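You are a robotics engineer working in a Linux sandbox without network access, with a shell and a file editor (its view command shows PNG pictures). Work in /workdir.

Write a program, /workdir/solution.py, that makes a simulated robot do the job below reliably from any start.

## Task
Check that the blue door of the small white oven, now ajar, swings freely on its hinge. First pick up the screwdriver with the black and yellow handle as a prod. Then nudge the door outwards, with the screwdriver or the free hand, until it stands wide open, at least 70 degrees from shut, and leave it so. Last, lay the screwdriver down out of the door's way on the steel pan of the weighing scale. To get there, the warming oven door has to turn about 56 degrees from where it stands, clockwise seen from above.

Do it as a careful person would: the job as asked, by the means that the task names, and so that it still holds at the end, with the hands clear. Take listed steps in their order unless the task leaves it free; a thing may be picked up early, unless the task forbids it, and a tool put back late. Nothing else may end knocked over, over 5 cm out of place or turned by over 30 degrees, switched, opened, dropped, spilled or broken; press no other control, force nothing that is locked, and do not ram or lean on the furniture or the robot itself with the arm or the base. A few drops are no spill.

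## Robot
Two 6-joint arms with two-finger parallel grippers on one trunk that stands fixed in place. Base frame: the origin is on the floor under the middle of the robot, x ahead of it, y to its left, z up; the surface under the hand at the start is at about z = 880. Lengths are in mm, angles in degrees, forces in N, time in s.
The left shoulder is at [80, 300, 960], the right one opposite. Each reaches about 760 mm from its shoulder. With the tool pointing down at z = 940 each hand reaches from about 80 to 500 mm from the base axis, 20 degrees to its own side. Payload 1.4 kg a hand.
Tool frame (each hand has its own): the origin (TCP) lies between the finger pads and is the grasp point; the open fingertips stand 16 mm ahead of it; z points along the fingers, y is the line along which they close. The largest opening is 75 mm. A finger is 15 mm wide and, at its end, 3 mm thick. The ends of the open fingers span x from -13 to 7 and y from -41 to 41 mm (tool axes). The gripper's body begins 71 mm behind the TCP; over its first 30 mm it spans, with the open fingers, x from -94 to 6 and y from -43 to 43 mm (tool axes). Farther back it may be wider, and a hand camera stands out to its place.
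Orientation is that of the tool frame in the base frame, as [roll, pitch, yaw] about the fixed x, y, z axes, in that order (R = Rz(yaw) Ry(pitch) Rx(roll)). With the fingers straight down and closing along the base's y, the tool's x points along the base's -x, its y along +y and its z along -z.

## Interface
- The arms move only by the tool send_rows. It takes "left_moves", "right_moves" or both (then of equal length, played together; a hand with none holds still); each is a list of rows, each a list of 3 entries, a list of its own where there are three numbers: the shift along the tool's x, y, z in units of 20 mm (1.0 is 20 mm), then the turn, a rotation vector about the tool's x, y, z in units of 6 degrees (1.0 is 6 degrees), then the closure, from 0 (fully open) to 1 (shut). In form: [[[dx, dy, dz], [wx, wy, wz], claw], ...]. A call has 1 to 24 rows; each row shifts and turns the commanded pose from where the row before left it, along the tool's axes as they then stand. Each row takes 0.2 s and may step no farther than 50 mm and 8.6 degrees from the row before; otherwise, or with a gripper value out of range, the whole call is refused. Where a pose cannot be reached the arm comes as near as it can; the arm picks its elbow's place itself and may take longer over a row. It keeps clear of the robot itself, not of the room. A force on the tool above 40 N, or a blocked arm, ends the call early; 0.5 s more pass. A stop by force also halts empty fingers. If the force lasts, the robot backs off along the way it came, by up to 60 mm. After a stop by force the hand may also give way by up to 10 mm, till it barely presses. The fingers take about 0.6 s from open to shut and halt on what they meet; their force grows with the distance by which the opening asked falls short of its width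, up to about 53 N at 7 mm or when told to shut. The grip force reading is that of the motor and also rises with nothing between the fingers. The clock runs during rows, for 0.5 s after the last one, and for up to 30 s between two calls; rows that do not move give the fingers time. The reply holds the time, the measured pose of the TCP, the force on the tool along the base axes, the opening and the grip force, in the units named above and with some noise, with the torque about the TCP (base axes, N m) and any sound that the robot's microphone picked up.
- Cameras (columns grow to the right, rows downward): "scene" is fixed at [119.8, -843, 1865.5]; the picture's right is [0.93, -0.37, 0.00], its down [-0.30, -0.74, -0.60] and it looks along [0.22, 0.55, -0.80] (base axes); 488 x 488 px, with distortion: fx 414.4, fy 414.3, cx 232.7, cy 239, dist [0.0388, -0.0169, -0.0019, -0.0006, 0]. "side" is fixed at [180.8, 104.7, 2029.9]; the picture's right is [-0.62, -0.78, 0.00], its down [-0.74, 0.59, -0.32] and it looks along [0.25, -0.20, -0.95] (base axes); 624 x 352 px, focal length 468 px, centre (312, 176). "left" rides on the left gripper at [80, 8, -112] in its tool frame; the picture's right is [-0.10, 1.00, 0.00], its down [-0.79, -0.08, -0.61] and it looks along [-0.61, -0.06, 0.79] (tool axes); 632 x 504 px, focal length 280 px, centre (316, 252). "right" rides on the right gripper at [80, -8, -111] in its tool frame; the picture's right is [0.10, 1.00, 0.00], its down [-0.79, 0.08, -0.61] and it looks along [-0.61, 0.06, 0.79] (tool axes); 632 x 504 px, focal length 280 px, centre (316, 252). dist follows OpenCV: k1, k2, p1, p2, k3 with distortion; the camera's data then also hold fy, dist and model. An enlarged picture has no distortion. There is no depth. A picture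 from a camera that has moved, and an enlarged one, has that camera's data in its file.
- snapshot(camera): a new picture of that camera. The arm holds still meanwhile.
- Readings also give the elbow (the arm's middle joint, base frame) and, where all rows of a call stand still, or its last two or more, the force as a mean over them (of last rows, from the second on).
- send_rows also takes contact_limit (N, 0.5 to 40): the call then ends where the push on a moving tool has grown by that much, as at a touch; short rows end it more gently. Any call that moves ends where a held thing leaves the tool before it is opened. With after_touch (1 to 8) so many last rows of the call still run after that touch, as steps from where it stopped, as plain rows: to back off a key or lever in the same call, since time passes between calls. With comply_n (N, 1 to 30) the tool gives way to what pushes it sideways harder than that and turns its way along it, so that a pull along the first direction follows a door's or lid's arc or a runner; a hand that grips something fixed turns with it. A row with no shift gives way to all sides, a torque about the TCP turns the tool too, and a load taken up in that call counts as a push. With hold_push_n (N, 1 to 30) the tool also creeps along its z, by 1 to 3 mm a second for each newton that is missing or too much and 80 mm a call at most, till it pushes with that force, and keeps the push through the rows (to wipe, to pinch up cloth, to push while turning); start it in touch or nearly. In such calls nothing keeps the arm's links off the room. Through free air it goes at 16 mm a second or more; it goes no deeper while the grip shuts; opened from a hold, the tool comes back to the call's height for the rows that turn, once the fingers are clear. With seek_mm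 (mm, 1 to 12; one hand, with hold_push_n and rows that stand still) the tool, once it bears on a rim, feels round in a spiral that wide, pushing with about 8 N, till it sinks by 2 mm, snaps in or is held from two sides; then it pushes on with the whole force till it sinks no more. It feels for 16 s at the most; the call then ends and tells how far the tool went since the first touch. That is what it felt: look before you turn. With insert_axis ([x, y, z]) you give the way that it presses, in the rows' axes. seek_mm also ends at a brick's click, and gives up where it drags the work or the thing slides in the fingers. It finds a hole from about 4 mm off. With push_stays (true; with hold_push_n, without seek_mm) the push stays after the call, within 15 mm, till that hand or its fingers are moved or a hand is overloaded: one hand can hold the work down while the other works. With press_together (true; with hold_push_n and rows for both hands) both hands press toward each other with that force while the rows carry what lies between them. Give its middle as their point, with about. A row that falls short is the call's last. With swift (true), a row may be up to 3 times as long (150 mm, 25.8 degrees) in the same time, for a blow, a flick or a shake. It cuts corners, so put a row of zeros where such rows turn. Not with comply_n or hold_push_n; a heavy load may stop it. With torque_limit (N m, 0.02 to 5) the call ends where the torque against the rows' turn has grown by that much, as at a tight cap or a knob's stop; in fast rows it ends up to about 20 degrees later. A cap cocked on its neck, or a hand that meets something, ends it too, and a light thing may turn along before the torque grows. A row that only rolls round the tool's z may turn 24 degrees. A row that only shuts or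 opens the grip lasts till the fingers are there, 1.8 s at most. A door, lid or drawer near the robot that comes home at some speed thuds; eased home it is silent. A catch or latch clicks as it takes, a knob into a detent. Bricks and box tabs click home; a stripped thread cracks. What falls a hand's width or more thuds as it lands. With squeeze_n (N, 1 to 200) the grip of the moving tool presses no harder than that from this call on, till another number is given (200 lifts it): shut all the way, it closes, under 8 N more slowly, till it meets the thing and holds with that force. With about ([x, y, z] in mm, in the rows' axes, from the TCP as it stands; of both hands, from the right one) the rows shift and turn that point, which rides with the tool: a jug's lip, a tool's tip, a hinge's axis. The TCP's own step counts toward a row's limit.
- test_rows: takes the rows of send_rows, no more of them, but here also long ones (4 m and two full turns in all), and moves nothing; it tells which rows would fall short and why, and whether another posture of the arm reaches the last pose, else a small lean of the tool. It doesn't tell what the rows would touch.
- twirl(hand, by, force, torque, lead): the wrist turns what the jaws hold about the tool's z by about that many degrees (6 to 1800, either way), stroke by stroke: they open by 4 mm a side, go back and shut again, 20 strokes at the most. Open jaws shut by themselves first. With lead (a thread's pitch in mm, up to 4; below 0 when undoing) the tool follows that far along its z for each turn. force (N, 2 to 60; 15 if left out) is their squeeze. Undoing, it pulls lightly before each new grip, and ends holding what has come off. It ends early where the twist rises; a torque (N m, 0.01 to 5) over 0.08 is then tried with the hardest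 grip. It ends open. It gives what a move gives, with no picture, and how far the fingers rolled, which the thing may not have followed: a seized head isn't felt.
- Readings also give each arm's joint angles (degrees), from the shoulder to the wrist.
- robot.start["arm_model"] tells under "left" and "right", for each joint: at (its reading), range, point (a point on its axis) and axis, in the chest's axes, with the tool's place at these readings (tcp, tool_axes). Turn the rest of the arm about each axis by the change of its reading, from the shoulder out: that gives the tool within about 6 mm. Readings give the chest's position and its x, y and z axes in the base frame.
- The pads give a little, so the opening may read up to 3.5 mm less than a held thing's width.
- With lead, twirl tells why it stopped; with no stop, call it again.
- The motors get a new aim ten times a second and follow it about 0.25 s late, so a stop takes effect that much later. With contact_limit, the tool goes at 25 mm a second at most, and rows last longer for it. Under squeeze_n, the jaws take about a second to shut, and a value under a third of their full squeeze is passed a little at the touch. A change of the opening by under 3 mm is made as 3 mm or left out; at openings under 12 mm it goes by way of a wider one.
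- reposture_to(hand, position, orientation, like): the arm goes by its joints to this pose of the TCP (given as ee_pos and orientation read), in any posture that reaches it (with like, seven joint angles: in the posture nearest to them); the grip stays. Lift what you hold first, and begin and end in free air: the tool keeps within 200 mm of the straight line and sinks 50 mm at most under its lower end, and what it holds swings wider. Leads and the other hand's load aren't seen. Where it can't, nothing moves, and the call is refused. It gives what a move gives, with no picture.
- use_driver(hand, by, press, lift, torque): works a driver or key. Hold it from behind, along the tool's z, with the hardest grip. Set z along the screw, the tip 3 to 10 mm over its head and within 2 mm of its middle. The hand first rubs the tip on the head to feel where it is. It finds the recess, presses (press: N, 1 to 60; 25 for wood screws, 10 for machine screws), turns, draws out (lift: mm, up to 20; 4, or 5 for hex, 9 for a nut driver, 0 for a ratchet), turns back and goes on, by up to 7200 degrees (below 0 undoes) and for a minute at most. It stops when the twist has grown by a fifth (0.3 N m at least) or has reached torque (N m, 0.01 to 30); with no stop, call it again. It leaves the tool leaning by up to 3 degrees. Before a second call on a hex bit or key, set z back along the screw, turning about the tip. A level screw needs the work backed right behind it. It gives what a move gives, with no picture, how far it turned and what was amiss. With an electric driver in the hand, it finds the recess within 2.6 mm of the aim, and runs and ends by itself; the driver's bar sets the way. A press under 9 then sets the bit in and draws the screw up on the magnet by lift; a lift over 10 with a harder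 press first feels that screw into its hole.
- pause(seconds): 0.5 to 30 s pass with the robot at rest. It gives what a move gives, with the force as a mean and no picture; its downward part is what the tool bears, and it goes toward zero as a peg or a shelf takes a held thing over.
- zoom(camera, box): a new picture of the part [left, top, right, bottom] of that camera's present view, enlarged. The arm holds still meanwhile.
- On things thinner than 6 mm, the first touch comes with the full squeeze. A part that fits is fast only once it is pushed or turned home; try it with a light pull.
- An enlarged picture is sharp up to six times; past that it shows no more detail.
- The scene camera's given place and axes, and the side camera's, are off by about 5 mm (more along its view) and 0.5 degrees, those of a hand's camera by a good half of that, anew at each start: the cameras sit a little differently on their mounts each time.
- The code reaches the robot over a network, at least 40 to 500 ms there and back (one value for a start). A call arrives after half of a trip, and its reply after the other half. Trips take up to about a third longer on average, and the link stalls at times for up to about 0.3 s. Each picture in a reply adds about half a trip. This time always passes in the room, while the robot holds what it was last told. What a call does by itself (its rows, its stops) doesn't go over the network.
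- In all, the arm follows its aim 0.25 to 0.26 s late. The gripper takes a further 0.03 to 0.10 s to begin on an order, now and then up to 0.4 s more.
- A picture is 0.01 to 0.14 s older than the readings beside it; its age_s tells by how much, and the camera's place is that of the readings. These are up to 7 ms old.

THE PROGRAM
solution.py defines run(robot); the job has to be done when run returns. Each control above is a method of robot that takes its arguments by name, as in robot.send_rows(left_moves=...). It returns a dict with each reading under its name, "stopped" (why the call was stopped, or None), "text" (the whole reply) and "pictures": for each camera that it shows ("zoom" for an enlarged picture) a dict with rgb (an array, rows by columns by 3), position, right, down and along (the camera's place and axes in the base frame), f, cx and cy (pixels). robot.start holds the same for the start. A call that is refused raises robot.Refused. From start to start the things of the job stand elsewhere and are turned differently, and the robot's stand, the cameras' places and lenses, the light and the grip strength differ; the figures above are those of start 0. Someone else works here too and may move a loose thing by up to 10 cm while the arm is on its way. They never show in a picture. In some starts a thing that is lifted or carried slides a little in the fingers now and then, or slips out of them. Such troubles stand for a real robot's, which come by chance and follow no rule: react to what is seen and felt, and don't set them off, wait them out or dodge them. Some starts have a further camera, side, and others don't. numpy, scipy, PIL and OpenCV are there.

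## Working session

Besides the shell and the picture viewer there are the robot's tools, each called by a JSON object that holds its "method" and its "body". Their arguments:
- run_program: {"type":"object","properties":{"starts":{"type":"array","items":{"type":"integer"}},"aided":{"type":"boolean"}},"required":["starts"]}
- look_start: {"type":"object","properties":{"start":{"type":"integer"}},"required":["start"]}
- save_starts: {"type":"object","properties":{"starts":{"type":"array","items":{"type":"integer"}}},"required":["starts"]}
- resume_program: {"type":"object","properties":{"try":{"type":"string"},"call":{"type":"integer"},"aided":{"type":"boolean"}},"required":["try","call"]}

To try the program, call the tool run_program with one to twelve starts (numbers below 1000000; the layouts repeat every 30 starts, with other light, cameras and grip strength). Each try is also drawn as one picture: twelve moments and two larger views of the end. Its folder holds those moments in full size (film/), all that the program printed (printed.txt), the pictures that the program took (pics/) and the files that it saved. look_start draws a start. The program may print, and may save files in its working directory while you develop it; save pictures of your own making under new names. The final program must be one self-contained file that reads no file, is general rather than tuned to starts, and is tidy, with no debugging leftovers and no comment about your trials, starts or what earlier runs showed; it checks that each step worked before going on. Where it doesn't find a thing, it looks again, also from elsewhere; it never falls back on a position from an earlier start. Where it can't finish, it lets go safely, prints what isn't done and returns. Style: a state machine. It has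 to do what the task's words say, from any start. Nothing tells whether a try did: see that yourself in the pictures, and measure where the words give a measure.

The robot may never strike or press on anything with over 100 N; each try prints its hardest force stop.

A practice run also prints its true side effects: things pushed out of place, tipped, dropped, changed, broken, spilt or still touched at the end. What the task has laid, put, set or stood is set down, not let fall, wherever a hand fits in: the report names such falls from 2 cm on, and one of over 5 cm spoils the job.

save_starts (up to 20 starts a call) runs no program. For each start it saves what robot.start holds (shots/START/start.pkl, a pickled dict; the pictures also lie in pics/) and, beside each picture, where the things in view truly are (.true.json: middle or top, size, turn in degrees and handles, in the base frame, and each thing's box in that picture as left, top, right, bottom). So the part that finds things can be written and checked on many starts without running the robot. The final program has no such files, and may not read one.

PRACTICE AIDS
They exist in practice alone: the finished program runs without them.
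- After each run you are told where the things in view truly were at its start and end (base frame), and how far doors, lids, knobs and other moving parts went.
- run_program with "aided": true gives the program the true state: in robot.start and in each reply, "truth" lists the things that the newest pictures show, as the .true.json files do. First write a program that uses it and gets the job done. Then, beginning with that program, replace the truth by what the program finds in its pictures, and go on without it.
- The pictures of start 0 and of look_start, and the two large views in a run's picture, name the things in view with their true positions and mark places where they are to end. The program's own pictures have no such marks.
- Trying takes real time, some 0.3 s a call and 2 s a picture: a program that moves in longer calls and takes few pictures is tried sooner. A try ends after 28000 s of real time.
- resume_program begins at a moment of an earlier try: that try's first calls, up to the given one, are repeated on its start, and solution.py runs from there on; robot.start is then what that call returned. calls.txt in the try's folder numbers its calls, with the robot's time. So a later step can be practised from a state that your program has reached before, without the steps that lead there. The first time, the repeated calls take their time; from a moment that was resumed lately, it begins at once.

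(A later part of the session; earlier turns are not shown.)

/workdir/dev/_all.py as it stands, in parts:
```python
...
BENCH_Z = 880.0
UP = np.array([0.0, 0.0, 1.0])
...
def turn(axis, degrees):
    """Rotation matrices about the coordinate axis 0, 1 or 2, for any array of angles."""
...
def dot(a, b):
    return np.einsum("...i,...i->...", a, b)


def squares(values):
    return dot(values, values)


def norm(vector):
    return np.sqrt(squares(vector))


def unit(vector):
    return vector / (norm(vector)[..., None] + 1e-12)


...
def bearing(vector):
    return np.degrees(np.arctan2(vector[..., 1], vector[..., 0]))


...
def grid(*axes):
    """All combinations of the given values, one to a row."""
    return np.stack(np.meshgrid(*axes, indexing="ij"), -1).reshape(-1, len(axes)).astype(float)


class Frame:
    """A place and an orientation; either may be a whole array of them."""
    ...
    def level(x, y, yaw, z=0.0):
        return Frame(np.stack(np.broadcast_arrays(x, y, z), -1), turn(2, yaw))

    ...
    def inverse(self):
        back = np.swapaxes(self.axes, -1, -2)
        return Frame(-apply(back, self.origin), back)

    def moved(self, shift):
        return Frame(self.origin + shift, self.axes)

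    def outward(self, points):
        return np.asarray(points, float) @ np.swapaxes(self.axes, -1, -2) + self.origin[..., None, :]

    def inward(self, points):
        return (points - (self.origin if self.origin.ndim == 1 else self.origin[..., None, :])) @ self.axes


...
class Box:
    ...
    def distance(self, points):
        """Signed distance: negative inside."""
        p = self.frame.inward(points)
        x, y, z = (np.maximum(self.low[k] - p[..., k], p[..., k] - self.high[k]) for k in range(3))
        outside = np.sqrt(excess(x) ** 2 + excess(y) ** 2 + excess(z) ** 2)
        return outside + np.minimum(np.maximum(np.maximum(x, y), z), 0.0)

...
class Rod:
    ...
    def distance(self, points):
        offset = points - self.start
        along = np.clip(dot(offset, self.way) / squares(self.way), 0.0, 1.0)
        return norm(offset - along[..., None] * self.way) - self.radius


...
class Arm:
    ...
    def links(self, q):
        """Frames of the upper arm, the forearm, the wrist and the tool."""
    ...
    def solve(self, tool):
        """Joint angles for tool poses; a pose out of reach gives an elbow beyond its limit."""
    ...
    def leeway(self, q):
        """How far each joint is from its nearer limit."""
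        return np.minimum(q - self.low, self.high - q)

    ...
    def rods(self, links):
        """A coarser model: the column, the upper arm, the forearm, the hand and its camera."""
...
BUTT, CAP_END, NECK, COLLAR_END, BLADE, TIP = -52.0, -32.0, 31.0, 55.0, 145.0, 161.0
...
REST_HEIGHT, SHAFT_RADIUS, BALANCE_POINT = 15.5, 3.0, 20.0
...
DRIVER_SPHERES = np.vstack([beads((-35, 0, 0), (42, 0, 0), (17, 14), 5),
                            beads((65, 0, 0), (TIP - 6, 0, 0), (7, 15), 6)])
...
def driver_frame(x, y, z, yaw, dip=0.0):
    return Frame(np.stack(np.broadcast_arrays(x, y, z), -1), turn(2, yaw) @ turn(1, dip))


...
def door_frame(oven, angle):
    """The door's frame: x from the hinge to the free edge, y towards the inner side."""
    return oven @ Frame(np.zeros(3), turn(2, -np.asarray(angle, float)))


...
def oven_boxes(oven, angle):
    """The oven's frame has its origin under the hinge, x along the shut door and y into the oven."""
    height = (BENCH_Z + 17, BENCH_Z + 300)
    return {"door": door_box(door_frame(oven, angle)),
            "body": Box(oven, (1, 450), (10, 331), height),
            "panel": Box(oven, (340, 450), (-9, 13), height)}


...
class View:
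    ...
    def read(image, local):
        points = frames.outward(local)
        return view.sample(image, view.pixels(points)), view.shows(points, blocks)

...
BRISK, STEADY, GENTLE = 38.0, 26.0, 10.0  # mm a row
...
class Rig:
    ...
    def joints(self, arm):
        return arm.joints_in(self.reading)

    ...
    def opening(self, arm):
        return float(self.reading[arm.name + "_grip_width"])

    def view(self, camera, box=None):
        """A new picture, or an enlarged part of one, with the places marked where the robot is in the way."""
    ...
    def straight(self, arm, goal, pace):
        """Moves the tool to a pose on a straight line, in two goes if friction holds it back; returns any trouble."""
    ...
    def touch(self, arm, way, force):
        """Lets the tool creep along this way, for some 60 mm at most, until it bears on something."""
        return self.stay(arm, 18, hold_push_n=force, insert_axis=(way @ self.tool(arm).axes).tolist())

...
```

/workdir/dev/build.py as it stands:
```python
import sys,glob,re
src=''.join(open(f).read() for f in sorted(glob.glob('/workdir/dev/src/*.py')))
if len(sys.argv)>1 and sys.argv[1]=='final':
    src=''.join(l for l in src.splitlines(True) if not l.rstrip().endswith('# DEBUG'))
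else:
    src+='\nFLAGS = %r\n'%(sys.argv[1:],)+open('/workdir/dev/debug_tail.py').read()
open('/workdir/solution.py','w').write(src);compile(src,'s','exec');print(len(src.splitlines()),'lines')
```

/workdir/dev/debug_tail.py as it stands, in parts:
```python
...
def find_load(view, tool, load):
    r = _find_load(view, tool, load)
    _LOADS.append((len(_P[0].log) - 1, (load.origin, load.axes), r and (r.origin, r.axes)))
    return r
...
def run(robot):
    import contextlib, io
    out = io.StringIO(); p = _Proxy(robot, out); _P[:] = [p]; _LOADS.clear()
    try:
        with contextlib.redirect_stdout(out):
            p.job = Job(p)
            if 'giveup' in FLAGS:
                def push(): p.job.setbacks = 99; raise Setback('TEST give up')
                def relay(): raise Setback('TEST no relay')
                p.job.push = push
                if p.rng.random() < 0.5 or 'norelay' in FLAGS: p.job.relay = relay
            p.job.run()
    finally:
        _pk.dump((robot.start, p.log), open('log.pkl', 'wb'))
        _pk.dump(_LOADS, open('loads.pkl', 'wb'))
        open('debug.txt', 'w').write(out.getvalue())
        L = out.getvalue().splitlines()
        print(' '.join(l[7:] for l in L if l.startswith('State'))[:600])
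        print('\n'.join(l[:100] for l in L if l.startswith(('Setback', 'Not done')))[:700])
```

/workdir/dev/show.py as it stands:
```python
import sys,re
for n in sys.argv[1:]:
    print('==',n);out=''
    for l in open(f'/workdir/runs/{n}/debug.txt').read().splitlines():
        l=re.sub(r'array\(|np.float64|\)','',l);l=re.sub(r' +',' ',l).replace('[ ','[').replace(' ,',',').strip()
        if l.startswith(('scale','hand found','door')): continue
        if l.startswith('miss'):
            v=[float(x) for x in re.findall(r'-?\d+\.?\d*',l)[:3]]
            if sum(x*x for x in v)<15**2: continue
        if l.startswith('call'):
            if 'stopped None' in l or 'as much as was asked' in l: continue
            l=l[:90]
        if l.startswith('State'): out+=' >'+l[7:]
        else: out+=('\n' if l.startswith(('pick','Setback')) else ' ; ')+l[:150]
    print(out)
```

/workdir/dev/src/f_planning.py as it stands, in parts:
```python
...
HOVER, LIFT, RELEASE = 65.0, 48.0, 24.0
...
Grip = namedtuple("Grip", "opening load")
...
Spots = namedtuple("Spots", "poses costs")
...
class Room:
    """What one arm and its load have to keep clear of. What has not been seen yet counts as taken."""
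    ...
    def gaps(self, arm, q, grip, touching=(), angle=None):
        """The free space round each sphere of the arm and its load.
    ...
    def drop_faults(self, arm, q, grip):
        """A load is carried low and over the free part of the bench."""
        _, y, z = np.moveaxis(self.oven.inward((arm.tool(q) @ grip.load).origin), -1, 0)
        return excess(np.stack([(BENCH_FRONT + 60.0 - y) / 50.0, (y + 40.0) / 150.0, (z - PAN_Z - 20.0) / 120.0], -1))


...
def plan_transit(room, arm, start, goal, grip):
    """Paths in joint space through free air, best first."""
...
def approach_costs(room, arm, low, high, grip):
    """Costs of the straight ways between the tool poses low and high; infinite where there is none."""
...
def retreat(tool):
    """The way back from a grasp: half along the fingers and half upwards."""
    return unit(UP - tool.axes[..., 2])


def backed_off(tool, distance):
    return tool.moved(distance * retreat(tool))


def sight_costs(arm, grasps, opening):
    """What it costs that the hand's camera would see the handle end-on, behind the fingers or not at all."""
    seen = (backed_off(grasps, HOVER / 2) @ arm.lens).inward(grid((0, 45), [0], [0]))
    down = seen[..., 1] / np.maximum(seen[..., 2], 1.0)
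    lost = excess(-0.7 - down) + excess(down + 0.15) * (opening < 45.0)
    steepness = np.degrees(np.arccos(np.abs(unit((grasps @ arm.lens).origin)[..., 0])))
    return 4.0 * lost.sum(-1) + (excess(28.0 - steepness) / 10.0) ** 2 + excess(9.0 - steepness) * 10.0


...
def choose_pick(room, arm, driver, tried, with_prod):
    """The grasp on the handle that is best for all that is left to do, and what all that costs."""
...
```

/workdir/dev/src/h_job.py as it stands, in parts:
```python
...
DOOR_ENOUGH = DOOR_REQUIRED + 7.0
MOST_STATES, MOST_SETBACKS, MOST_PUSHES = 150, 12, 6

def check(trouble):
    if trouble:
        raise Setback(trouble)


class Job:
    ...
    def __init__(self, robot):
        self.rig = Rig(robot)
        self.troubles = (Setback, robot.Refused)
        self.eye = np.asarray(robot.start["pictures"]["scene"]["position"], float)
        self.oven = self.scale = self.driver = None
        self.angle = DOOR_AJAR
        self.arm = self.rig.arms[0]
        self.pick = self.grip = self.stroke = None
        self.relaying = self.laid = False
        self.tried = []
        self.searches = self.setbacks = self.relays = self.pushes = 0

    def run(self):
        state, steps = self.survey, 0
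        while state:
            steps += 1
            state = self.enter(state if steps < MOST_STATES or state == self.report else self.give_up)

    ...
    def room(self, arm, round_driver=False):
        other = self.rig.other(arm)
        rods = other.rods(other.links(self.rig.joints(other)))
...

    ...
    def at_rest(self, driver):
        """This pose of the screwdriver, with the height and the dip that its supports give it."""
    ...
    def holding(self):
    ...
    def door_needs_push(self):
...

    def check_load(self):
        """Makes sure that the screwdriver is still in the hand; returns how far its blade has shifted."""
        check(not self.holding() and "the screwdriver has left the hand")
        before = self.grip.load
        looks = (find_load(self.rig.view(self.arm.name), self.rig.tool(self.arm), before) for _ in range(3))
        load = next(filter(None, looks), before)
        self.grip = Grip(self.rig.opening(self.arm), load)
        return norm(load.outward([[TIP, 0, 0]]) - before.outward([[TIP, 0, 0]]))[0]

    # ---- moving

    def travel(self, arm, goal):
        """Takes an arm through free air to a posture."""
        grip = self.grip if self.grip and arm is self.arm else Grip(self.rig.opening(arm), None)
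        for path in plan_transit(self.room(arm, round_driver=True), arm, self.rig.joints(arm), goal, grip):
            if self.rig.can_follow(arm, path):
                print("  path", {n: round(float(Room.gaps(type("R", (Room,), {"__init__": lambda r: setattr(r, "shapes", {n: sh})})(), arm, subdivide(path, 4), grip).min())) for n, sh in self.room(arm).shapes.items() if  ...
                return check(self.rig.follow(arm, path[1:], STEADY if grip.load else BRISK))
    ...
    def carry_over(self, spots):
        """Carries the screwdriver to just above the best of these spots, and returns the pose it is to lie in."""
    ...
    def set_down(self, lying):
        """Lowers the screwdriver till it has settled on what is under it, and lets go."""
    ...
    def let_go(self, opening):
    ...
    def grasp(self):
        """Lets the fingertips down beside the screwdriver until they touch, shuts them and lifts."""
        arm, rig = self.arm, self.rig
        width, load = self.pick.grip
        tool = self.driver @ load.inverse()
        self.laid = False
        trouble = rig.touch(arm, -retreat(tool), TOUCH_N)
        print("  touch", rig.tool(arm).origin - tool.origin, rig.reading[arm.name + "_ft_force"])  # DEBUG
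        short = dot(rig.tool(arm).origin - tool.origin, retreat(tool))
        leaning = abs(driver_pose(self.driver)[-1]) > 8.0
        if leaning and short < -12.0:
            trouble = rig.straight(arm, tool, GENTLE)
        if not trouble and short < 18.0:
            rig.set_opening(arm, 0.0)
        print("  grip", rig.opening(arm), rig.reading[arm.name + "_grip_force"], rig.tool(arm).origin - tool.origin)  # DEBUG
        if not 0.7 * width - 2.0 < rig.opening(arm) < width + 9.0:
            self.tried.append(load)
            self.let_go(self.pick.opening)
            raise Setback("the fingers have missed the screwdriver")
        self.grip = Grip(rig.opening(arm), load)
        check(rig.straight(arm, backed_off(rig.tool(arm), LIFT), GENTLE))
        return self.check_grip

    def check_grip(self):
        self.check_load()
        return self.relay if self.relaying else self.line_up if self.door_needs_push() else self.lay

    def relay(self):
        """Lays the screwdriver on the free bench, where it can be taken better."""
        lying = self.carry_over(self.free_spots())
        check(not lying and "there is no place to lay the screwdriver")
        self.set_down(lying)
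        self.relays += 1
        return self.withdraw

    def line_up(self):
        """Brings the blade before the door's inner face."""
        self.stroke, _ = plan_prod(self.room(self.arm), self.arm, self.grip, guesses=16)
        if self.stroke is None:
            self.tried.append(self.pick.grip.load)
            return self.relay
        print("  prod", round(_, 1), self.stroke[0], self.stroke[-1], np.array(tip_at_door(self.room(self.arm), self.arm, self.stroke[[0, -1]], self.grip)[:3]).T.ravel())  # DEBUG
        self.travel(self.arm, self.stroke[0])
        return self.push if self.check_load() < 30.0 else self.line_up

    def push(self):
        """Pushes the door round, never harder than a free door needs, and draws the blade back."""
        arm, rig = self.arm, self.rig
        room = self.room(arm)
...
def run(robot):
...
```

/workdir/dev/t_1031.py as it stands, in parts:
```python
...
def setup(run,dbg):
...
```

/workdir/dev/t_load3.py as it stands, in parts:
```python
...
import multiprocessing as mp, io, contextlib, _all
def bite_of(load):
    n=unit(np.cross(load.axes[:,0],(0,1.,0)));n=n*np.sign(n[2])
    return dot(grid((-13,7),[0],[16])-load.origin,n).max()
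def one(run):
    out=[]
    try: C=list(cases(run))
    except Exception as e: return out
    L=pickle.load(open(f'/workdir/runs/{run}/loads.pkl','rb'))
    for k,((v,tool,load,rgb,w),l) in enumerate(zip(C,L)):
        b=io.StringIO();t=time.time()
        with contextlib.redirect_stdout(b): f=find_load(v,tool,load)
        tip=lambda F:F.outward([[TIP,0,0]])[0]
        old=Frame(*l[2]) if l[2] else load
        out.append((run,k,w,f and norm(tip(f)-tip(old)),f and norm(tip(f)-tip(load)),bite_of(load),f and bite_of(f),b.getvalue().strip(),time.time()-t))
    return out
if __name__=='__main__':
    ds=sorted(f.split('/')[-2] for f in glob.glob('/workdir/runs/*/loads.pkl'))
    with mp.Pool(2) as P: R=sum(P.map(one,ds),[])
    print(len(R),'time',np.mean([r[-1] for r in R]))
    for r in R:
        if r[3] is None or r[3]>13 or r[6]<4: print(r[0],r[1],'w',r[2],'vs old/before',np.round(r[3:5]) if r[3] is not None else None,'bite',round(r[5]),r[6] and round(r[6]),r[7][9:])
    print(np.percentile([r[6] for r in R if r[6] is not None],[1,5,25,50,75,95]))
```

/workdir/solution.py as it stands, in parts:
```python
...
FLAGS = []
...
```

View /tmp/b.png

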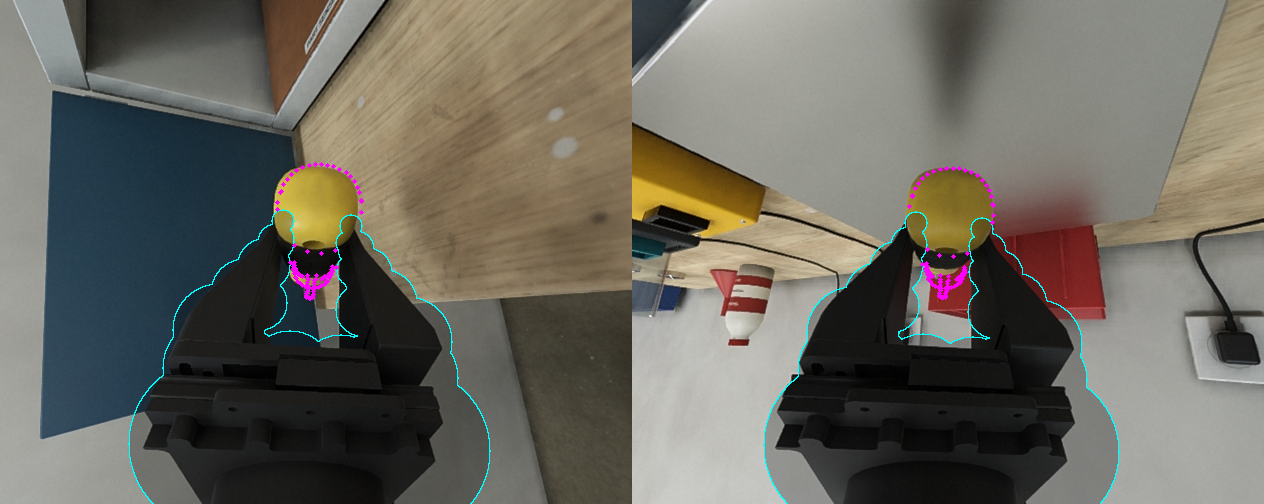

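```bash
cd /workdir/dev; python3 - <<'EOF'
def sub(f,a,b):
    s=open(f).read();assert s.count(a)==1,(f,a,s.count(a));open(f,'w').write(s.replace(a,b))
sub('src/f_planning.py','''def sight_costs(arm''','''def bite_of(load):
    """How far the fingertips reach past the axis of the screwdriver that they hold."""
    axis = load.axes[:, 0]
    return dot(grid((-13, 7), [0], [16]) - load.origin, unit((0.0, 0.0, 1.0) - axis[2] * axis)).max()


def plan_draw(room, arm, driver, grip):
    """The shift along the bench that frees a screwdriver which would catch under the door; None if it lifts freely."""
    tool = driver @ grip.load.inverse()
    lifted = driver.outward(DRIVER_SPHERES[:, :3]) + LIFT * retreat(tool)
    if all((box.distance(lifted) > DRIVER_SPHERES[:, 3]).all() for box in oven_boxes(room.oven, room.angle).values()):
        return None
    length, heading = grid(range(20, 161, 20), range(-90, 91, 30)).T
    shifts = length[:, None] * turn(2, bearing(-driver.axes[:, 0]) + heading)[..., 0] + 8.0 * UP
    drawn = tool.moved(shifts)
    costs = (approach_costs(room, arm, tool, drawn, Grip(grip.opening, None))
             + approach_costs(room, arm, drawn, backed_off(drawn, LIFT), grip)
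             + squares(room.drop_faults(arm, arm.solve(drawn), grip)) + length / 30.0)
    return shifts[np.argmin(costs)] if np.isfinite(costs).any() else None


def sight_costs(arm''')
f='src/h_job.py'
sub(f,'MOST_STATES, MOST_SETBACKS, MOST_PUSHES = 150, 12, 6','MOST_STATES, MOST_SETBACKS, MOST_PUSHES, MOST_REGRIPS = 150, 12, 6, 3')
sub(f,'self.searches = self.setbacks = self.relays = self.pushes = 0','self.searches = self.setbacks = self.relays = self.pushes = self.regrips = 0')
s=open(f).read();i=s.index('    def check_load(self):');j=s.index('    # ---- moving')
s=s[:i]+'''    def check_load(self):
        """Makes sure that the screwdriver is still in the hand; returns whether it is seen to sit well there."""
        check(not self.holding() and "the screwdriver has left the hand")
        looks = (find_load(self.rig.view(self.arm.name), self.rig.tool(self.arm), self.grip.load) for _ in range(2))
        load = next(filter(None, looks), None)
        self.grip = Grip(self.rig.opening(self.arm), load or self.grip.load)
        print("  bite", load and round(bite_of(load)))  # DEBUG
        return load is not None and bite_of(load) > 2.0

'''+s[j:]
open(f,'w').write(s)
sub(f,'''        self.grip = Grip(rig.opening(arm), load)
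        check(rig.straight(arm, backed_off(rig.tool(arm), LIFT), GENTLE))
        return self.check_grip

    def check_grip(self):
        self.check_load()
        return self.relay if self.relaying else self.line_up if self.door_needs_push() else self.lay
''','''        self.grip = Grip(rig.opening(arm), load)
        return self.lift

    def lift(self):
        """Lifts the screwdriver, first drawing it out if its blade lies under the door."""
        arm, rig = self.arm, self.rig
        shift = plan_draw(self.room(arm), arm, self.at_rest(self.driver), self.grip)
        if shift is not None:
            print("  draw", shift)  # DEBUG
            check(rig.straight(arm, rig.tool(arm).moved(shift), GENTLE))
        check(rig.straight(arm, backed_off(rig.tool(arm), LIFT), GENTLE))
        return self.check_grip

    def check_grip(self):
        if not self.check_load() and self.regrips < MOST_REGRIPS:
            return self.regrip
        return self.relay if self.relaying else self.line_up if self.door_needs_push() else self.lay

    def regrip(self):
        """Lays a screwdriver that has slid to the fingertips down again close by, to take it afresh."""
        self.regrips += 1
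        near = norm((self.rig.tool(self.arm) @ self.grip.load).origin - self.driver.origin) < 2.0 * LIFT
        lying = near and self.carry_over(Spots(self.at_rest(self.driver)[None], np.zeros(1)))
        if not lying:
            return self.relay
        self.set_down(lying)
        return self.withdraw
''')
sub(f,'''touch, shuts them and lifts."""''','''touch, and shuts them."""''')
sub(f,'''        self.travel(self.arm, self.stroke[0])
        return self.push if self.check_load() < 30.0 else self.line_up
''','''        self.travel(self.arm, self.stroke[0])
        planned = self.grip.load.outward([[TIP, 0, 0]])
        if not self.check_load() and self.regrips < MOST_REGRIPS:
            return self.regrip
        return self.push if norm(self.grip.load.outward([[TIP, 0, 0]]) - planned) < 30.0 else self.line_up
''')
sub('debug_tail.py','''            p.job.run()''','''            if 'under' in FLAGS:
                J = p.job; real = J.line_up
                def line_up():
                    J.line_up = real
                    r, h, deep = grid(range(230, 311, 20), range(-90, 1, 10), [p.rng.uniform(5, 45)]).T
                    side = -1.0 if p.rng.random() < 0.5 else 1.0
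                    for side in (side, -side):
                        yaw = (h - 45 if side < 0 else 135 + h + 10); way = turn(2, yaw)[..., 0]
                        tip = np.column_stack([r, 0 * r, 0 * r]) - way * 45.0
                        fr = door_frame(J.oven, J.angle) @ Frame.level(*(tip - TIP * way)[:, :2].T, yaw, BENCH_Z + REST_HEIGHT)
                        ok = J.oven.inward(fr.origin)[:, 1] > -262
                        lying = ok.any() and J.carry_over(Spots(fr[ok], p.rng.random(ok.sum()) * 3))
                        if lying: break
                    if not lying: print('Setback: TEST no spot'); return real
                    tool = lying @ J.grip.load.inverse(); go = (45 + deep[0]) * lying.axes[:, 0]
                    J.rig.straight(J.arm, tool.moved(20 * UP), GENTLE); J.rig.touch(J.arm, -UP, 2.0)
                    J.rig.straight(J.arm, J.rig.tool(J.arm).moved(go + 4 * UP), GENTLE)
                    print('Setback: TEST under', door_frame(J.oven, J.angle).inward(lying.moved(go).outward([[0, 0, 0], [TIP, 0, 0]]))[:, :2].ravel())
                    J.let_go(J.rig.opening(J.arm) + RELEASE)
                    return J.withdraw
                J.line_up = line_up
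            if 'regrip' in FLAGS:
                J = p.job; real_check = J.check_load; n = [0, int(p.rng.integers(3))]
                def check_load():
                    n[0] += 1
                    return real_check() and n[0] != n[1] + 1
                J.check_load = check_load
            p.job.run()''')
EOF
python3 -c "import lib"; cat > t_draw.py <<'EOF'
from t_1031 import *
from rl import viewof
R,rig,o,a,cor,S,arm=setup('034_start1046','034_start1046')
other=rig.arms[1];room=Room(o,a,S,other.rods(other.links(rig.joints(other))))
D=driver_frame(391,-238,895.5,bearing(o.axes@np.array([-78.,141,0])))
pk,c=choose_pick(room,arm,D,[],True);sh=plan_draw(room,arm,D,pk.grip);print(pk.cost,sh,sh is not None and sh@o.axes,bite_of(pk.grip.load))
EOF
OMP_NUM_THREADS=1 python3 t_draw.py; python3 build.py under
```

```text
0.4525326219314557 [-22.1 -76.9   8. ] [70.  38.7  8. ] 13.499999999984414
1862 lines
```

{"method": "run_program", "body": {"starts": [1046,1045,1047,1049,1050]}}

```text
start 1046: the program ran to its end; ended at 126 s after 72 calls; force stops 0; side effects: none; picture: runs/035_start1046/film.png
truly, at the start (base frame, mm): flat screwdriver middle [445.0, -407.0, 895.0], turned -29.0 degrees; warming oven door middle [647.0, -247.0, 1037.0], turned to 30.0 degrees (shut 0.0, open 100.0); parts scale pan top [228.0, -723.0, 930.0], turned 135.0 degrees; scale power key middle [58.0, -638.0, 914.0], slid to -0.0 (shut 0.0, open 2.0); parts scale middle [203.0, -698.0, 905.0], turned 135.0 degrees; scale tare key middle [23.0, -673.0, 914.0], slid to -0.0 (shut 0.0, open 2.0); skirted relay middle [-35.0, -785.0, 903.0], turned 135.0 degrees; warming oven dial middle [516.0, -467.0, 985.0], turned to 0.0 degrees (shut 0.0, open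 135.0); skirted relay middle [-85.0, -834.0, 903.0], turned 135.0 degrees; relay test key middle [-18.0, -902.0, 930.0], slid to -0.0 (shut 0.0, open 2.0); left checking bench drawer middle [488.0, -457.0, 757.0], slid to 0.0 (shut 0.0, open 465.0); relay tester middle [25.0, -944.0, 911.0], turned 135.0 degrees
truly, at the end (base frame, mm): flat screwdriver middle [237.0, -729.0, 937.0], turned -73.0 degrees; warming oven door middle [684.0, -91.0, 1037.0], turned to 86.4 degrees (shut 0.0, open 100.0); parts scale pan top [228.0, -723.0, 930.0], turned 135.0 degrees
truly, parts that move: warming oven door turns from 0 (shut) to 100 (open) degrees: 30 at the start, 30 to 86.4 on the way, 86.4 at the end; scale power key slides from 0 (shut) to 2 (open) mm: -0 at the start, -0 to -0 on the way, -0 at the end; scale tare key slides from 0 (shut) to 2 (open) mm: -0 at the start, -0 to -0 on the way, -0 at the end; warming oven dial turns from 0 (shut) to 135 (open) degrees: 0 at the start, 0 to 0 on the way, 0 at the end; relay test key slides from 0 (shut) to 2 (open) mm: -0 at the start, -0 to -0 on the way, -0 at the end; left checking bench drawer slides from 0 (shut) to 465 (open) mm: 0 at the start, 0 to 0 on the way, 0 at the end
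survey assess choose reach aim choose reach aim grasp lift check_grip line_up withdraw survey assess choose reach aim grasp lift check_grip line_up push check_door check_grip lay withdraw survey assess report
Setback: TEST under [408.8  98.8 295.  -15. ]

start 1045: the program ran to its end; ended at 136 s after 68 calls; force stops 0; side effects: none; picture: runs/035_start1045/film.png
truly, at the start (base frame, mm): flat screwdriver middle [467.0, -364.0, 895.0], turned 70.0 degrees; warming oven door middle [718.0, -176.0, 1037.0], turned to 30.0 degrees (shut 0.0, open 100.0); parts scale pan top [281.0, -634.0, 930.0], turned 135.0 degrees; scale power key middle [111.0, -549.0, 914.0], slid to -0.0 (shut 0.0, open 2.0); scale tare key middle [76.0, -585.0, 914.0], slid to -0.0 (shut 0.0, open 2.0); parts scale middle [256.0, -610.0, 905.0], turned 135.0 degrees; skirted relay middle [35.0, -714.0, 903.0], turned 135.0 degrees; skirted relay middle [-14.0, -764.0, 903.0], turned 135.0 degrees; relay tester middle [95.0, -873.0, 911.0], turned 135.0 degrees; skirted relay middle [-64.0, -813.0, 903.0], turned 135.0 degrees; warming oven dial middle [587.0, -396.0, 985.0], turned to 0.0 degrees (shut 0.0, open 135.0); red reject bin middle [461.0, -843.0, 942.0], turned 135.0 degrees
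truly, at the end (base frame, mm): flat screwdriver middle [317.0, -625.0, 937.0], turned -19.0 degrees; warming oven door middle [756.0, -19.0, 1037.0], turned to 86.9 degrees (shut 0.0, open 100.0); parts scale pan top [281.0, -634.0, 930.0], turned 135.0 degrees
truly, parts that move: warming oven door turns from 0 (shut) to 100 (open) degrees: 30 at the start, 30 to 86.9 on the way, 86.9 at the end; scale power key slides from 0 (shut) to 2 (open) mm: -0 at the start, -0 to -0 on the way, -0 at the end; scale tare key slides from 0 (shut) to 2 (open) mm: -0 at the start, -0 to -0 on the way, -0 at the end; warming oven dial turns from 0 (shut) to 135 (open) degrees: 0 at the start, 0 to 0 on the way, 0 at the end; left checking bench drawer slides from 0 (shut) to 465 (open) mm: 0 at the start, 0 to 0 on the way, 0 at the end
survey assess choose reach aim choose reach aim grasp lift check_grip line_up withdraw survey assess choose reach aim grasp lift check_grip line_up push check_door check_grip lay withdraw survey assess report
Setback: TEST under [404.6  94.6 290.8 -19.2]

start 1047: the program ran to its end; ended at 150 s after 87 calls; force stops 0; side effects: none; picture: runs/035_start1047/film.png
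truly, at the start (base frame, mm): flat screwdriver middle [571.0, -306.0, 895.0], turned -39.0 degrees; warming oven door middle [753.0, -141.0, 1037.0], turned to 30.0 degrees (shut 0.0, open 100.0); parts scale pan top [402.0, -637.0, 930.0], turned 135.0 degrees; scale power key middle [233.0, -552.0, 914.0], slid to -0.0 (shut 0.0, open 2.0); left checking bench drawer middle [594.0, -351.0, 757.0], slid to 0.0 (shut 0.0, open 465.0); scale tare key middle [197.0, -588.0, 914.0], slid to -0.0 (shut 0.0, open 2.0); warming oven dial middle [622.0, -361.0, 985.0], turned to 0.0 degrees (shut 0.0, open 135.0); parts scale middle [378.0, -612.0, 905.0], turned 135.0 degrees
truly, at the end (base frame, mm): flat screwdriver middle [425.0, -613.0, 945.0], turned 13.0 degrees; warming oven door middle [795.0, 20.0, 1037.0], turned to 88.6 degrees (shut 0.0, open 100.0); parts scale pan top [402.0, -637.0, 930.0], turned 135.0 degrees
truly, parts that move: warming oven door turns from 0 (shut) to 100 (open) degrees: 30 at the start, 30 to 88.6 on the way, 88.6 at the end; scale power key slides from 0 (shut) to 2 (open) mm: -0 at the start, -0 to -0 on the way, -0 at the end; left checking bench drawer slides from 0 (shut) to 465 (open) mm: 0 at the start, 0 to 0 on the way, 0 at the end; scale tare key slides from 0 (shut) to 2 (open) mm: -0 at the start, -0 to -0 on the way, -0 at the end; warming oven dial turns from 0 (shut) to 135 (open) degrees: 0 at the start, 0 to 0 on the way, 0 at the end
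survey assess choose reach aim grasp lift check_grip line_up withdraw survey assess choose reach aim grasp lift check_grip line_up recover withdraw survey assess choose reach aim grasp lift check_grip line_up push check_door check_grip lay withdraw survey assess report
Setback: TEST under [386.9  96.9 273.1 -16.9]
Setback: stopped in row 5 (right hand): the held thing left the tool; the commanded pose is now the

start 1049: the program ran to its end; ended at 134 s after 64 calls; force stops 0; side effects: none; picture: runs/035_start1049/film.png
truly, at the start (base frame, mm): flat screwdriver middle [463.0, -480.0, 895.0], turned -70.0 degrees; warming oven door middle [718.0, -176.0, 1037.0], turned to 30.0 degrees (shut 0.0, open 100.0); parts scale pan top [370.0, -723.0, 930.0], turned 135.0 degrees; scale power key middle [200.0, -639.0, 914.0], slid to -0.0 (shut 0.0, open 2.0); scale tare key middle [165.0, -674.0, 914.0], slid to -0.0 (shut 0.0, open 2.0); skirted relay middle [35.0, -714.0, 903.0], turned 135.0 degrees; parts scale middle [345.0, -699.0, 905.0], turned 135.0 degrees; skirted relay middle [-14.0, -764.0, 903.0], turned 135.0 degrees; relay tester middle [95.0, -873.0, 911.0], turned 135.0 degrees; skirted relay middle [-64.0, -813.0, 903.0], turned 135.0 degrees; middle checking bench drawer middle [83.0, -861.0, 757.0], slid to 0.0 (shut 0.0, open 465.0); warming oven dial middle [587.0, -396.0, 985.0], turned to 0.0 degrees (shut 0.0, open 135.0)
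truly, at the end (base frame, mm): flat screwdriver middle [380.0, -705.0, 945.0], turned 19.0 degrees; warming oven door middle [757.0, -18.0, 1037.0], turned to 87.2 degrees (shut 0.0, open 100.0); parts scale pan top [370.0, -723.0, 930.0], turned 135.0 degrees
truly, parts that move: warming oven door turns from 0 (shut) to 100 (open) degrees: 30 at the start, 30 to 87.2 on the way, 87.2 at the end; scale power key slides from 0 (shut) to 2 (open) mm: -0 at the start, -0 to -0 on the way, -0 at the end; scale tare key slides from 0 (shut) to 2 (open) mm: -0 at the start, -0 to -0 on the way, -0 at the end; middle checking bench drawer slides from 0 (shut) to 465 (open) mm: 0 at the start, 0 to 0 on the way, 0 at the end; warming oven dial turns from 0 (shut) to 135 (open) degrees: 0 at the start, 0 to 0 on the way, 0 at the end; left checking bench drawer slides from 0 (shut) to 465 (open) mm: 0 at the start, 0 to 0 on the way, 0 at the end
survey assess choose reach aim grasp lift check_grip line_up withdraw survey assess choose reach aim grasp lift check_grip line_up push check_door check_grip lay withdraw survey assess report
Setback: TEST under [405.2  95.2 291.4 -18.6]

start 1050: the program ran to its end; ended at 132 s after 77 calls; force stops 0; side effects: none; picture: runs/035_start1050/film.png
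truly, at the start (base frame, mm): flat screwdriver middle [469.0, -418.0, 895.0], turned -112.0 degrees; warming oven door middle [718.0, -176.0, 1037.0], turned to 30.0 degrees (shut 0.0, open 100.0); parts scale pan top [262.0, -616.0, 930.0], turned 135.0 degrees; scale power key middle [93.0, -531.0, 914.0], slid to -0.0 (shut 0.0, open 2.0); parts scale middle [238.0, -591.0, 905.0], turned 135.0 degrees; scale tare key middle [57.0, -567.0, 914.0], slid to -0.0 (shut 0.0, open 2.0); skirted relay middle [35.0, -714.0, 903.0], turned 135.0 degrees; skirted relay middle [-14.0, -764.0, 903.0], turned 135.0 degrees; relay test key middle [53.0, -831.0, 930.0], slid to -0.0 (shut 0.0, open 2.0); relay tester middle [95.0, -873.0, 911.0], turned 135.0 degrees; skirted relay middle [-64.0, -813.0, 903.0], turned 135.0 degrees; red reject bin middle [443.0, -824.0, 942.0], turned 135.0 degrees; warming oven dial middle [587.0, -396.0, 985.0], turned to 0.0 degrees (shut 0.0, open 135.0)
truly, at the end (base frame, mm): flat screwdriver middle [301.0, -588.0, 945.0], turned -6.0 degrees; warming oven door middle [755.0, -20.0, 1037.0], turned to 86.2 degrees (shut 0.0, open 100.0); parts scale pan top [262.0, -616.0, 930.0], turned 135.0 degrees
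truly, parts that move: warming oven door turns from 0 (shut) to 100 (open) degrees: 30 at the start, 30 to 86.2 on the way, 86.2 at the end; scale power key slides from 0 (shut) to 2 (open) mm: -0 at the start, -0 to -0 on the way, -0 at the end; scale tare key slides from 0 (shut) to 2 (open) mm: -0 at the start, -0 to -0 on the way, -0 at the end; relay test key slides from 0 (shut) to 2 (open) mm: -0 at the start, -0 to -0 on the way, -0 at the end; warming oven dial turns from 0 (shut) to 135 (open) degrees: 0 at the start, 0 to 0 on the way, 0 at the end; left checking bench drawer slides from 0 (shut) to 465 (open) mm: 0 at the start, 0 to 0 on the way, 0 at the end
survey assess choose reach aim choose reach aim grasp lift check_grip line_up withdraw survey assess choose reach aim grasp lift check_grip line_up push check_door check_grip lay withdraw survey assess report
Setback: TEST under [404.1  94.1 290.2 -19.8]
```

```bash
cd /workdir/runs; for d in 035_*; do echo $d $(grep -E "draw|bite|TEST|left the tool;" $d/debug.txt | cut -c1-40 | tr -s ' ' | tr '\n' ';'); done; cd ../dev; python3 show.py 035_start1047 | sed -n '5,9p' | cut -c1-1100; python3 build.py regrip
```

```text
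035_start1045 bite 13;Setback: TEST under [404.6 94.6 290.8 -;State: withdraw; draw [-79.9 -2.8 8. ]; bite 11; bite 12; bite 17; bite 17;State: withdraw;
035_start1046 bite 15;Setback: TEST under [408.8 98.8 295. -;State: withdraw; draw [-52.9 28.3 8. ]; bite 11; bite 11; bite 11; bite 9;State: withdraw;
035_start1047 draw [-79. 12.4 8. ]; bite 6;Setback: TEST under [386.9 96.9 273.1 -;State: withdraw; bite 17; call 44 stopped stopped in row 5 (righ;Setback: stopped in row 5 (right hand): ;State: withdraw; bite 19; bite 19; bite 17; bite 9;State: withdraw;
035_start1049 bite 15; call 19 stopped stopped in row 1 (righ;Setback: TEST under [405.2 95.2 291.4 -;State: withdraw; bite 7; bite 8; bite 9; bite 9;State: withdraw;
035_start1050 bite 6;Setback: TEST under [404.1 94.1 290.2 -;State: withdraw; draw [-20.3 -34.5 8. ]; bite 12; bite 10; bite 10; bite 10;State: withdraw;
pick gap 18 >grasp ; touch [2.9 0.2 -2.9] [5.0, -1.1, 4.7] ; grip 33.6 54.0 [4.1 0.9 -3.5] >lift ; draw [-79. 12.4 8. ] >check_grip ; load fit [-4.4 -1.1 8.9 0.6 -2.9] 0.77 88 0.78 / ; bite 6 >line_up ; path {'door': 12, 'panel': 44, 'dial': 28, 'bench': 30, 'scale': 75, 'pan': 82}
Setback: TEST under [386.9 96.9 273.1 -16.9] >withdraw ; path {'door': 18, 'panel': 62, 'dial': 35, 'bench': 63, 'scale': 75, 'pan': 75} >survey ; found [([569.3, -278.1, 895.5], (1.4, ([567.6, -282.1, 895.5], (1.4] >assess >choose
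pick 1.4 right 61.41428571428571 [-5. 1. 7.9] [-0.9 -0. -0.3] [0.3 -0.1 -0.9] False >reach ; path {'door': 32, 'panel': 42, 'dial': 20, 'bench': 67, 'scale': 76, 'pan': 76} >aim ; seen ([4.7, -8.2, 0.6], [-1.2, 0.8, 0.6]
pick gap 8 ; seen ([-2.7, -1.5, 2.2], [-0.9, 0.6, -0.5]
pick gap 9 >grasp ; touch [5.7 1. -4.4] [4.4, -0.3, 4.7] ; grip 32.9 54.0 [0.5 3.5 -6.5] >lift >check_grip ; load fit [-3.1 7.7 1.7 0.7 -2.1] 0.55 100 0.99 / ; bite 17 >line_up ; prod 0.7 [10.4 24.3 129.4 -50.7 113.2 -83.3] [31.8 46.2 91.3 -38.4 115.8 -76.5] [28.1 273.8 945. 86. 287.3 974.2] ; path {'door': 5, 'panel': 31, 'dial': 23, 'bench': 34, 'scale': 69, 'pan': 65} ; call 44 stopped stopped in row 5 (right hand: the held thing left the tool; the commanded 
1862 lines
```

{"method": "run_program", "body": {"starts": [1040,1041,1043,1048]}}

```text
start 1040: the program ran to its end; ended at 151 s after 76 calls; force stops 0; side effects: none; picture: runs/036_start1040/film.png
truly, at the start (base frame, mm): flat screwdriver middle [519.0, -308.0, 895.0], turned -17.0 degrees; warming oven door middle [753.0, -141.0, 1037.0], turned to 30.0 degrees (shut 0.0, open 100.0); parts scale pan top [307.0, -597.0, 930.0], turned 134.0 degrees; scale power key middle [139.0, -509.0, 914.0], slid to -0.0 (shut 0.0, open 2.0); scale tare key middle [103.0, -543.0, 914.0], slid to -0.0 (shut 0.0, open 2.0); parts scale middle [283.0, -571.0, 905.0], turned 134.0 degrees; left checking bench drawer middle [594.0, -351.0, 757.0], slid to 0.0 (shut 0.0, open 465.0); warming oven dial middle [623.0, -361.0, 985.0], turned to 0.0 degrees (shut 0.0, open 135.0); skirted relay middle [71.0, -679.0, 903.0], turned 135.0 degrees
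truly, at the end (base frame, mm): flat screwdriver middle [342.0, -611.0, 945.0], turned 13.0 degrees; warming oven door middle [789.0, 14.0, 1037.0], turned to 85.6 degrees (shut 0.0, open 100.0); parts scale pan top [307.0, -597.0, 930.0], turned 134.0 degrees
truly, parts that move: warming oven door turns from 0 (shut) to 100 (open) degrees: 30 at the start, 30 to 85.6 on the way, 85.6 at the end; scale power key slides from 0 (shut) to 2 (open) mm: -0 at the start, -0 to -0 on the way, -0 at the end; scale tare key slides from 0 (shut) to 2 (open) mm: -0 at the start, -0 to -0 on the way, -0 at the end; left checking bench drawer slides from 0 (shut) to 465 (open) mm: 0 at the start, 0 to 0 on the way, 0 at the end; warming oven dial turns from 0 (shut) to 135 (open) degrees: 0 at the start, 0 to 0 on the way, 0 at the end; relay test key slides from 0 (shut) to 2 (open) mm: -0 at the start, -0 to -0 on the way, -0 at the end; middle checking bench drawer slides from 0 (shut) to 465 (open) mm: 0 at the start, 0 to 0 on the way, 0 at the end
survey assess choose reach recover withdraw survey assess choose reach aim choose reach aim grasp lift check_grip line_up push check_door check_grip regrip relay withdraw survey assess choose reach aim grasp lift check_grip lay withdraw survey assess report
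Setback: the hand did not arrive

start 1041: the program ran to its end; ended at 142 s after 80 calls; force stops 0; side effects: none; picture: runs/036_start1041/film.png
truly, at the start (base frame, mm): flat screwdriver middle [595.0, -251.0, 895.0], turned -168.0 degrees; warming oven door middle [789.0, -106.0, 1037.0], turned to 30.0 degrees (shut 0.0, open 100.0); parts scale pan top [373.0, -585.0, 930.0], turned 135.0 degrees; scale power key middle [204.0, -501.0, 914.0], slid to -0.0 (shut 0.0, open 2.0); scale tare key middle [168.0, -536.0, 914.0], slid to -0.0 (shut 0.0, open 2.0); parts scale middle [349.0, -561.0, 905.0], turned 135.0 degrees; left checking bench drawer middle [629.0, -315.0, 757.0], slid to 0.0 (shut 0.0, open 465.0); warming oven dial middle [658.0, -326.0, 985.0], turned to 0.0 degrees (shut 0.0, open 135.0); skirted relay middle [106.0, -643.0, 903.0], turned 135.0 degrees
truly, at the end (base frame, mm): flat screwdriver middle [389.0, -577.0, 945.0], turned 4.0 degrees; warming oven door middle [827.0, 52.0, 1037.0], turned to 87.1 degrees (shut 0.0, open 100.0); parts scale pan top [373.0, -585.0, 930.0], turned 135.0 degrees; scale power key middle [204.0, -501.0, 914.0], slid to -0.0 (shut 0.0, open 2.0)
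truly, parts that move: warming oven door turns from 0 (shut) to 100 (open) degrees: 30 at the start, 30 to 87.1 on the way, 87.1 at the end; scale power key slides from 0 (shut) to 2 (open) mm: -0 at the start, -0 to -0 on the way, -0 at the end; scale tare key slides from 0 (shut) to 2 (open) mm: -0 at the start, -0 to -0 on the way, -0 at the end; left checking bench drawer slides from 0 (shut) to 465 (open) mm: 0 at the start, 0 to 0 on the way, 0 at the end; warming oven dial turns from 0 (shut) to 135 (open) degrees: 0 at the start, 0 to 0 on the way, 0 at the end
survey assess choose reach aim choose reach aim choose reach aim grasp lift check_grip regrip relay withdraw survey assess choose reach aim grasp lift check_grip line_up push check_door check_grip lay withdraw survey assess report

start 1043: the program ran to its end; ended at 130 s after 65 calls; force stops 0; side effects: none; picture: runs/036_start1043/film.png
truly, at the start (base frame, mm): flat screwdriver middle [480.0, -306.0, 895.0], turned -35.0 degrees; warming oven door middle [718.0, -176.0, 1037.0], turned to 30.0 degrees (shut 0.0, open 100.0); parts scale pan top [362.0, -677.0, 930.0], turned 135.0 degrees; scale power key middle [192.0, -593.0, 914.0], slid to -0.0 (shut 0.0, open 2.0); scale tare key middle [157.0, -628.0, 914.0], slid to -0.0 (shut 0.0, open 2.0); parts scale middle [337.0, -653.0, 905.0], turned 135.0 degrees; skirted relay middle [35.0, -714.0, 903.0], turned 135.0 degrees; skirted relay middle [-14.0, -764.0, 903.0], turned 135.0 degrees; relay tester middle [95.0, -873.0, 911.0], turned 135.0 degrees; skirted relay middle [-64.0, -813.0, 903.0], turned 135.0 degrees; warming oven dial middle [587.0, -396.0, 985.0], turned to 0.0 degrees (shut 0.0, open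 135.0)
truly, at the end (base frame, mm): flat screwdriver middle [354.0, -692.0, 945.0], turned -103.0 degrees; warming oven door middle [754.0, -21.0, 1037.0], turned to 85.9 degrees (shut 0.0, open 100.0); parts scale pan top [362.0, -677.0, 930.0], turned 135.0 degrees
truly, parts that move: warming oven door turns from 0 (shut) to 100 (open) degrees: 30 at the start, 30 to 85.9 on the way, 85.9 at the end; scale power key slides from 0 (shut) to 2 (open) mm: -0 at the start, -0 to -0 on the way, -0 at the end; scale tare key slides from 0 (shut) to 2 (open) mm: -0 at the start, -0 to -0 on the way, -0 at the end; warming oven dial turns from 0 (shut) to 135 (open) degrees: 0 at the start, 0 to 0 on the way, 0 at the end; left checking bench drawer slides from 0 (shut) to 465 (open) mm: 0 at the start, 0 to 0 on the way, 0 at the end; middle checking bench drawer slides from 0 (shut) to 465 (open) mm: 0 at the start, 0 to 0 on the way, 0 at the end
survey assess choose reach aim choose reach aim grasp lift check_grip regrip recover withdraw survey assess choose reach aim grasp lift check_grip line_up push check_door check_grip lay withdraw survey assess report
Setback: stopped in row 4 (right hand): the held thing left the tool; the commanded pose is now the

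start 1048: the program ran to its end; ended at 121 s after 63 calls; force stops 0; side effects: none; picture: runs/036_start1048/film.png
truly, at the start (base frame, mm): flat screwdriver middle [553.0, -383.0, 895.0], turned -132.0 degrees; warming oven door middle [789.0, -176.0, 1037.0], turned to 30.0 degrees (shut 0.0, open 100.0); parts scale pan top [349.0, -631.0, 930.0], turned 135.0 degrees; scale power key middle [179.0, -547.0, 914.0], slid to -0.0 (shut 0.0, open 2.0); scale tare key middle [144.0, -582.0, 914.0], slid to -0.0 (shut 0.0, open 2.0); parts scale middle [324.0, -607.0, 905.0], turned 135.0 degrees; skirted relay middle [106.0, -714.0, 903.0], turned 135.0 degrees; skirted relay middle [57.0, -764.0, 903.0], turned 135.0 degrees; relay test key middle [124.0, -831.0, 930.0], slid to -0.0 (shut 0.0, open 2.0); skirted relay middle [7.0, -813.0, 903.0], turned 135.0 degrees; relay tester middle [166.0, -873.0, 911.0], turned 135.0 degrees; middle checking bench drawer middle [154.0, -861.0, 757.0], slid to 0.0 (shut 0.0, open 465.0)
truly, at the end (base frame, mm): flat screwdriver middle [378.0, -632.0, 945.0], turned -19.0 degrees; warming oven door middle [829.0, -16.0, 1037.0], turned to 88.2 degrees (shut 0.0, open 100.0); parts scale pan top [349.0, -631.0, 930.0], turned 135.0 degrees
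truly, parts that move: warming oven door turns from 0 (shut) to 100 (open) degrees: 30 at the start, 30 to 88.2 on the way, 88.2 at the end; scale power key slides from 0 (shut) to 2 (open) mm: -0 at the start, -0 to -0 on the way, -0 at the end; scale tare key slides from 0 (shut) to 2 (open) mm: -0 at the start, -0 to -0 on the way, -0 at the end; relay test key slides from 0 (shut) to 2 (open) mm: -0 at the start, -0 to -0 on the way, -0 at the end; middle checking bench drawer slides from 0 (shut) to 465 (open) mm: 0 at the start, 0 to 0 on the way, 0 at the end; warming oven dial turns from 0 (shut) to 135 (open) degrees: 0 at the start, 0 to 0 on the way, 0 at the end; left checking bench drawer slides from 0 (shut) to 465 (open) mm: 0 at the start, 0 to 0 on the way, 0 at the end
survey assess choose reach aim grasp lift check_grip line_up push check_door check_grip regrip relay withdraw survey assess choose reach aim grasp lift check_grip lay withdraw survey assess report
```

```bash
cd /workdir/dev; sed -i 's/+ length \/ 30.0)/+ length \/ 12.0)/' src/f_planning.py; sed -n 1,16p ../runs/036_start1040/debug.txt | cut -c1-420; grep -l "did not arrive" ../runs/*/debug.txt | tr '\n' ' '; cat > t_1040.py <<'EOF'
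from t_1031 import *
R,rig,o,a,cor,S,arm=setup('036_start1040','036_start1040')
start,log=pickle.load(open('/workdir/runs/036_start1040/log.pkl','rb'))
q=rig.joints(arm);print('q',q,'tool',rig.tool(arm).origin,start['right_orientation'],'solve',arm.solve(rig.tool(arm)),'leeway',arm.leeway(q))
other=rig.arms[1];room=Room(o,a,S,other.rods(other.links(rig.joints(other))))
parts=arm.parts(arm.links(q),61);names=np.repeat(list(parts),[len(p[1]) for p in parts.values()])
g=room.gaps(arm,q,Grip(61,None));print({n:round(g[names==n].min()) for n in parts})
D=driver_frame(464,-290,895.5,-17);pk,c=choose_pick(room,arm,D,[],True);goal=arm.solve(pk.hover);print('goal',goal)
path=next(plan_transit(room,arm,q,goal,Grip(61,None)))
for p in path[::2]: print(p,round(room.gaps(arm,p,Grip(61,None)).min()),arm.tool(p).origin)
EOF
python3 -c "import lib"; OMP_NUM_THREADS=1 python3 t_1040.py
```

```text
State: survey
  scale (array([ 305.7, -594.3,    0. ]), np.float64(-136.3095279058974))
  found [(array([ 463.5, -289.9,  895.4]), np.float64(1.7)), (array([ 464.8, -290.3,  895.5]), np.float64(1.6))]
State: assess
State: choose
  pick 0.0 right 61.41428571428571 [-5.  -0.   3.5] [-1.   0.  -0.2] [ 0.2  0.  -1. ] False
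State: reach
  path {'door': -12, 'panel': -12, 'dial': -12, 'bench': -12, 'scale': -12, 'pan': -12}
  call 5 stopped None | ["right hand out of reach, approached as far as the arm can: row 1 (row 1: the arm would meet the robot's body; short by 5.0 mm and 2.0 degrees)", "right joints allow a turn about the tool's z of: [0.0, -70.0]"]
  miss [-209.4  -14.9  -86.2] [ -8.4 -31.2 -35.8] F [0.7, 1.3, 1.3] w 60.9 t 7.8
Setback: the hand did not arrive
State: recover
State: withdraw
  path {'door': -10, 'panel': -10, 'dial': -10, 'bench': -10, 'scale': -10, 'pan': -10}
  miss [-2.5 -2.1 -1.3] [-0.1 -0.4 -0.3] F [-1.1, -4.1, -4.9] w 60.9 t 12.6
State: survey
../runs/009_start5/debug.txt ../runs/034_start1040/debug.txt ../runs/036_start1040/debug.txt q [  0.8 -51.1 163.5  29.1  88.8 -15. ] tool [ 240.2 -305.5  873.2] [-169.4, 37.2, -160.1] solve [  0.8 -51.2 163.5  29.2  88.8 -15.1] leeway [148.8  36.9  11.5  58.9  78.8 103. ]
{'upper': 122, 'fore': 177, 'wrist': 42, 'camera': -12, 'hand': -2, 'fingers': 2}
goal [ 1.2 27.9 72.4 70.1 93.1 18. ]
[  0.8 -51.1 163.5  29.1  88.8 -15. ] -12 [ 240.5 -305.4  873.2]
[ 25.3 -49.1 159.3  18.4  88.5 -19.4] 23 [ 275.3 -209.5  922.1]
[ 23.5 -43.2 151.4  20.8  88.8 -18.9] 34 [ 295.  -209.6  949.2]
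[ 21.5 -37.  144.5  25.1  89.2 -15.8] 42 [ 306.4 -213.1  960.3]
[ 19.6 -30.8 137.6  29.4  89.6 -12.6] 55 [ 319.  -216.8  969.9]
[ 17.7 -24.6 130.8  33.7  90.   -9.5] 71 [ 332.6 -220.8  977.8]
[ 15.7 -18.4 123.9  38.   90.4  -6.3] 87 [ 347.  -225.4  983.8]
[ 13.8 -12.3 117.   42.3  90.8  -3.2] 94 [ 362.  -230.7  987.9]
[ 11.9  -6.1 110.2  46.6  91.2   0. ] 95 [ 377.3 -236.7  990. ]
[  9.9   0.1 103.3  50.9  91.6   3.3] 94 [ 392.6 -243.7  989.9]
[ 8.   6.3 96.4 55.2 91.9  6.5] 91 [ 407.7 -251.6  987.7]
[ 6.1 12.5 89.6 59.4 92.3  9.8] 87 [ 422.2 -260.5  983.4]
[ 4.1 18.7 82.7 63.7 92.6 13.1] 80 [ 435.8 -270.4  977.1]
[ 2.2 24.8 75.9 68.  92.9 16.3] 72 [ 448.2 -281.2  968.7]
```

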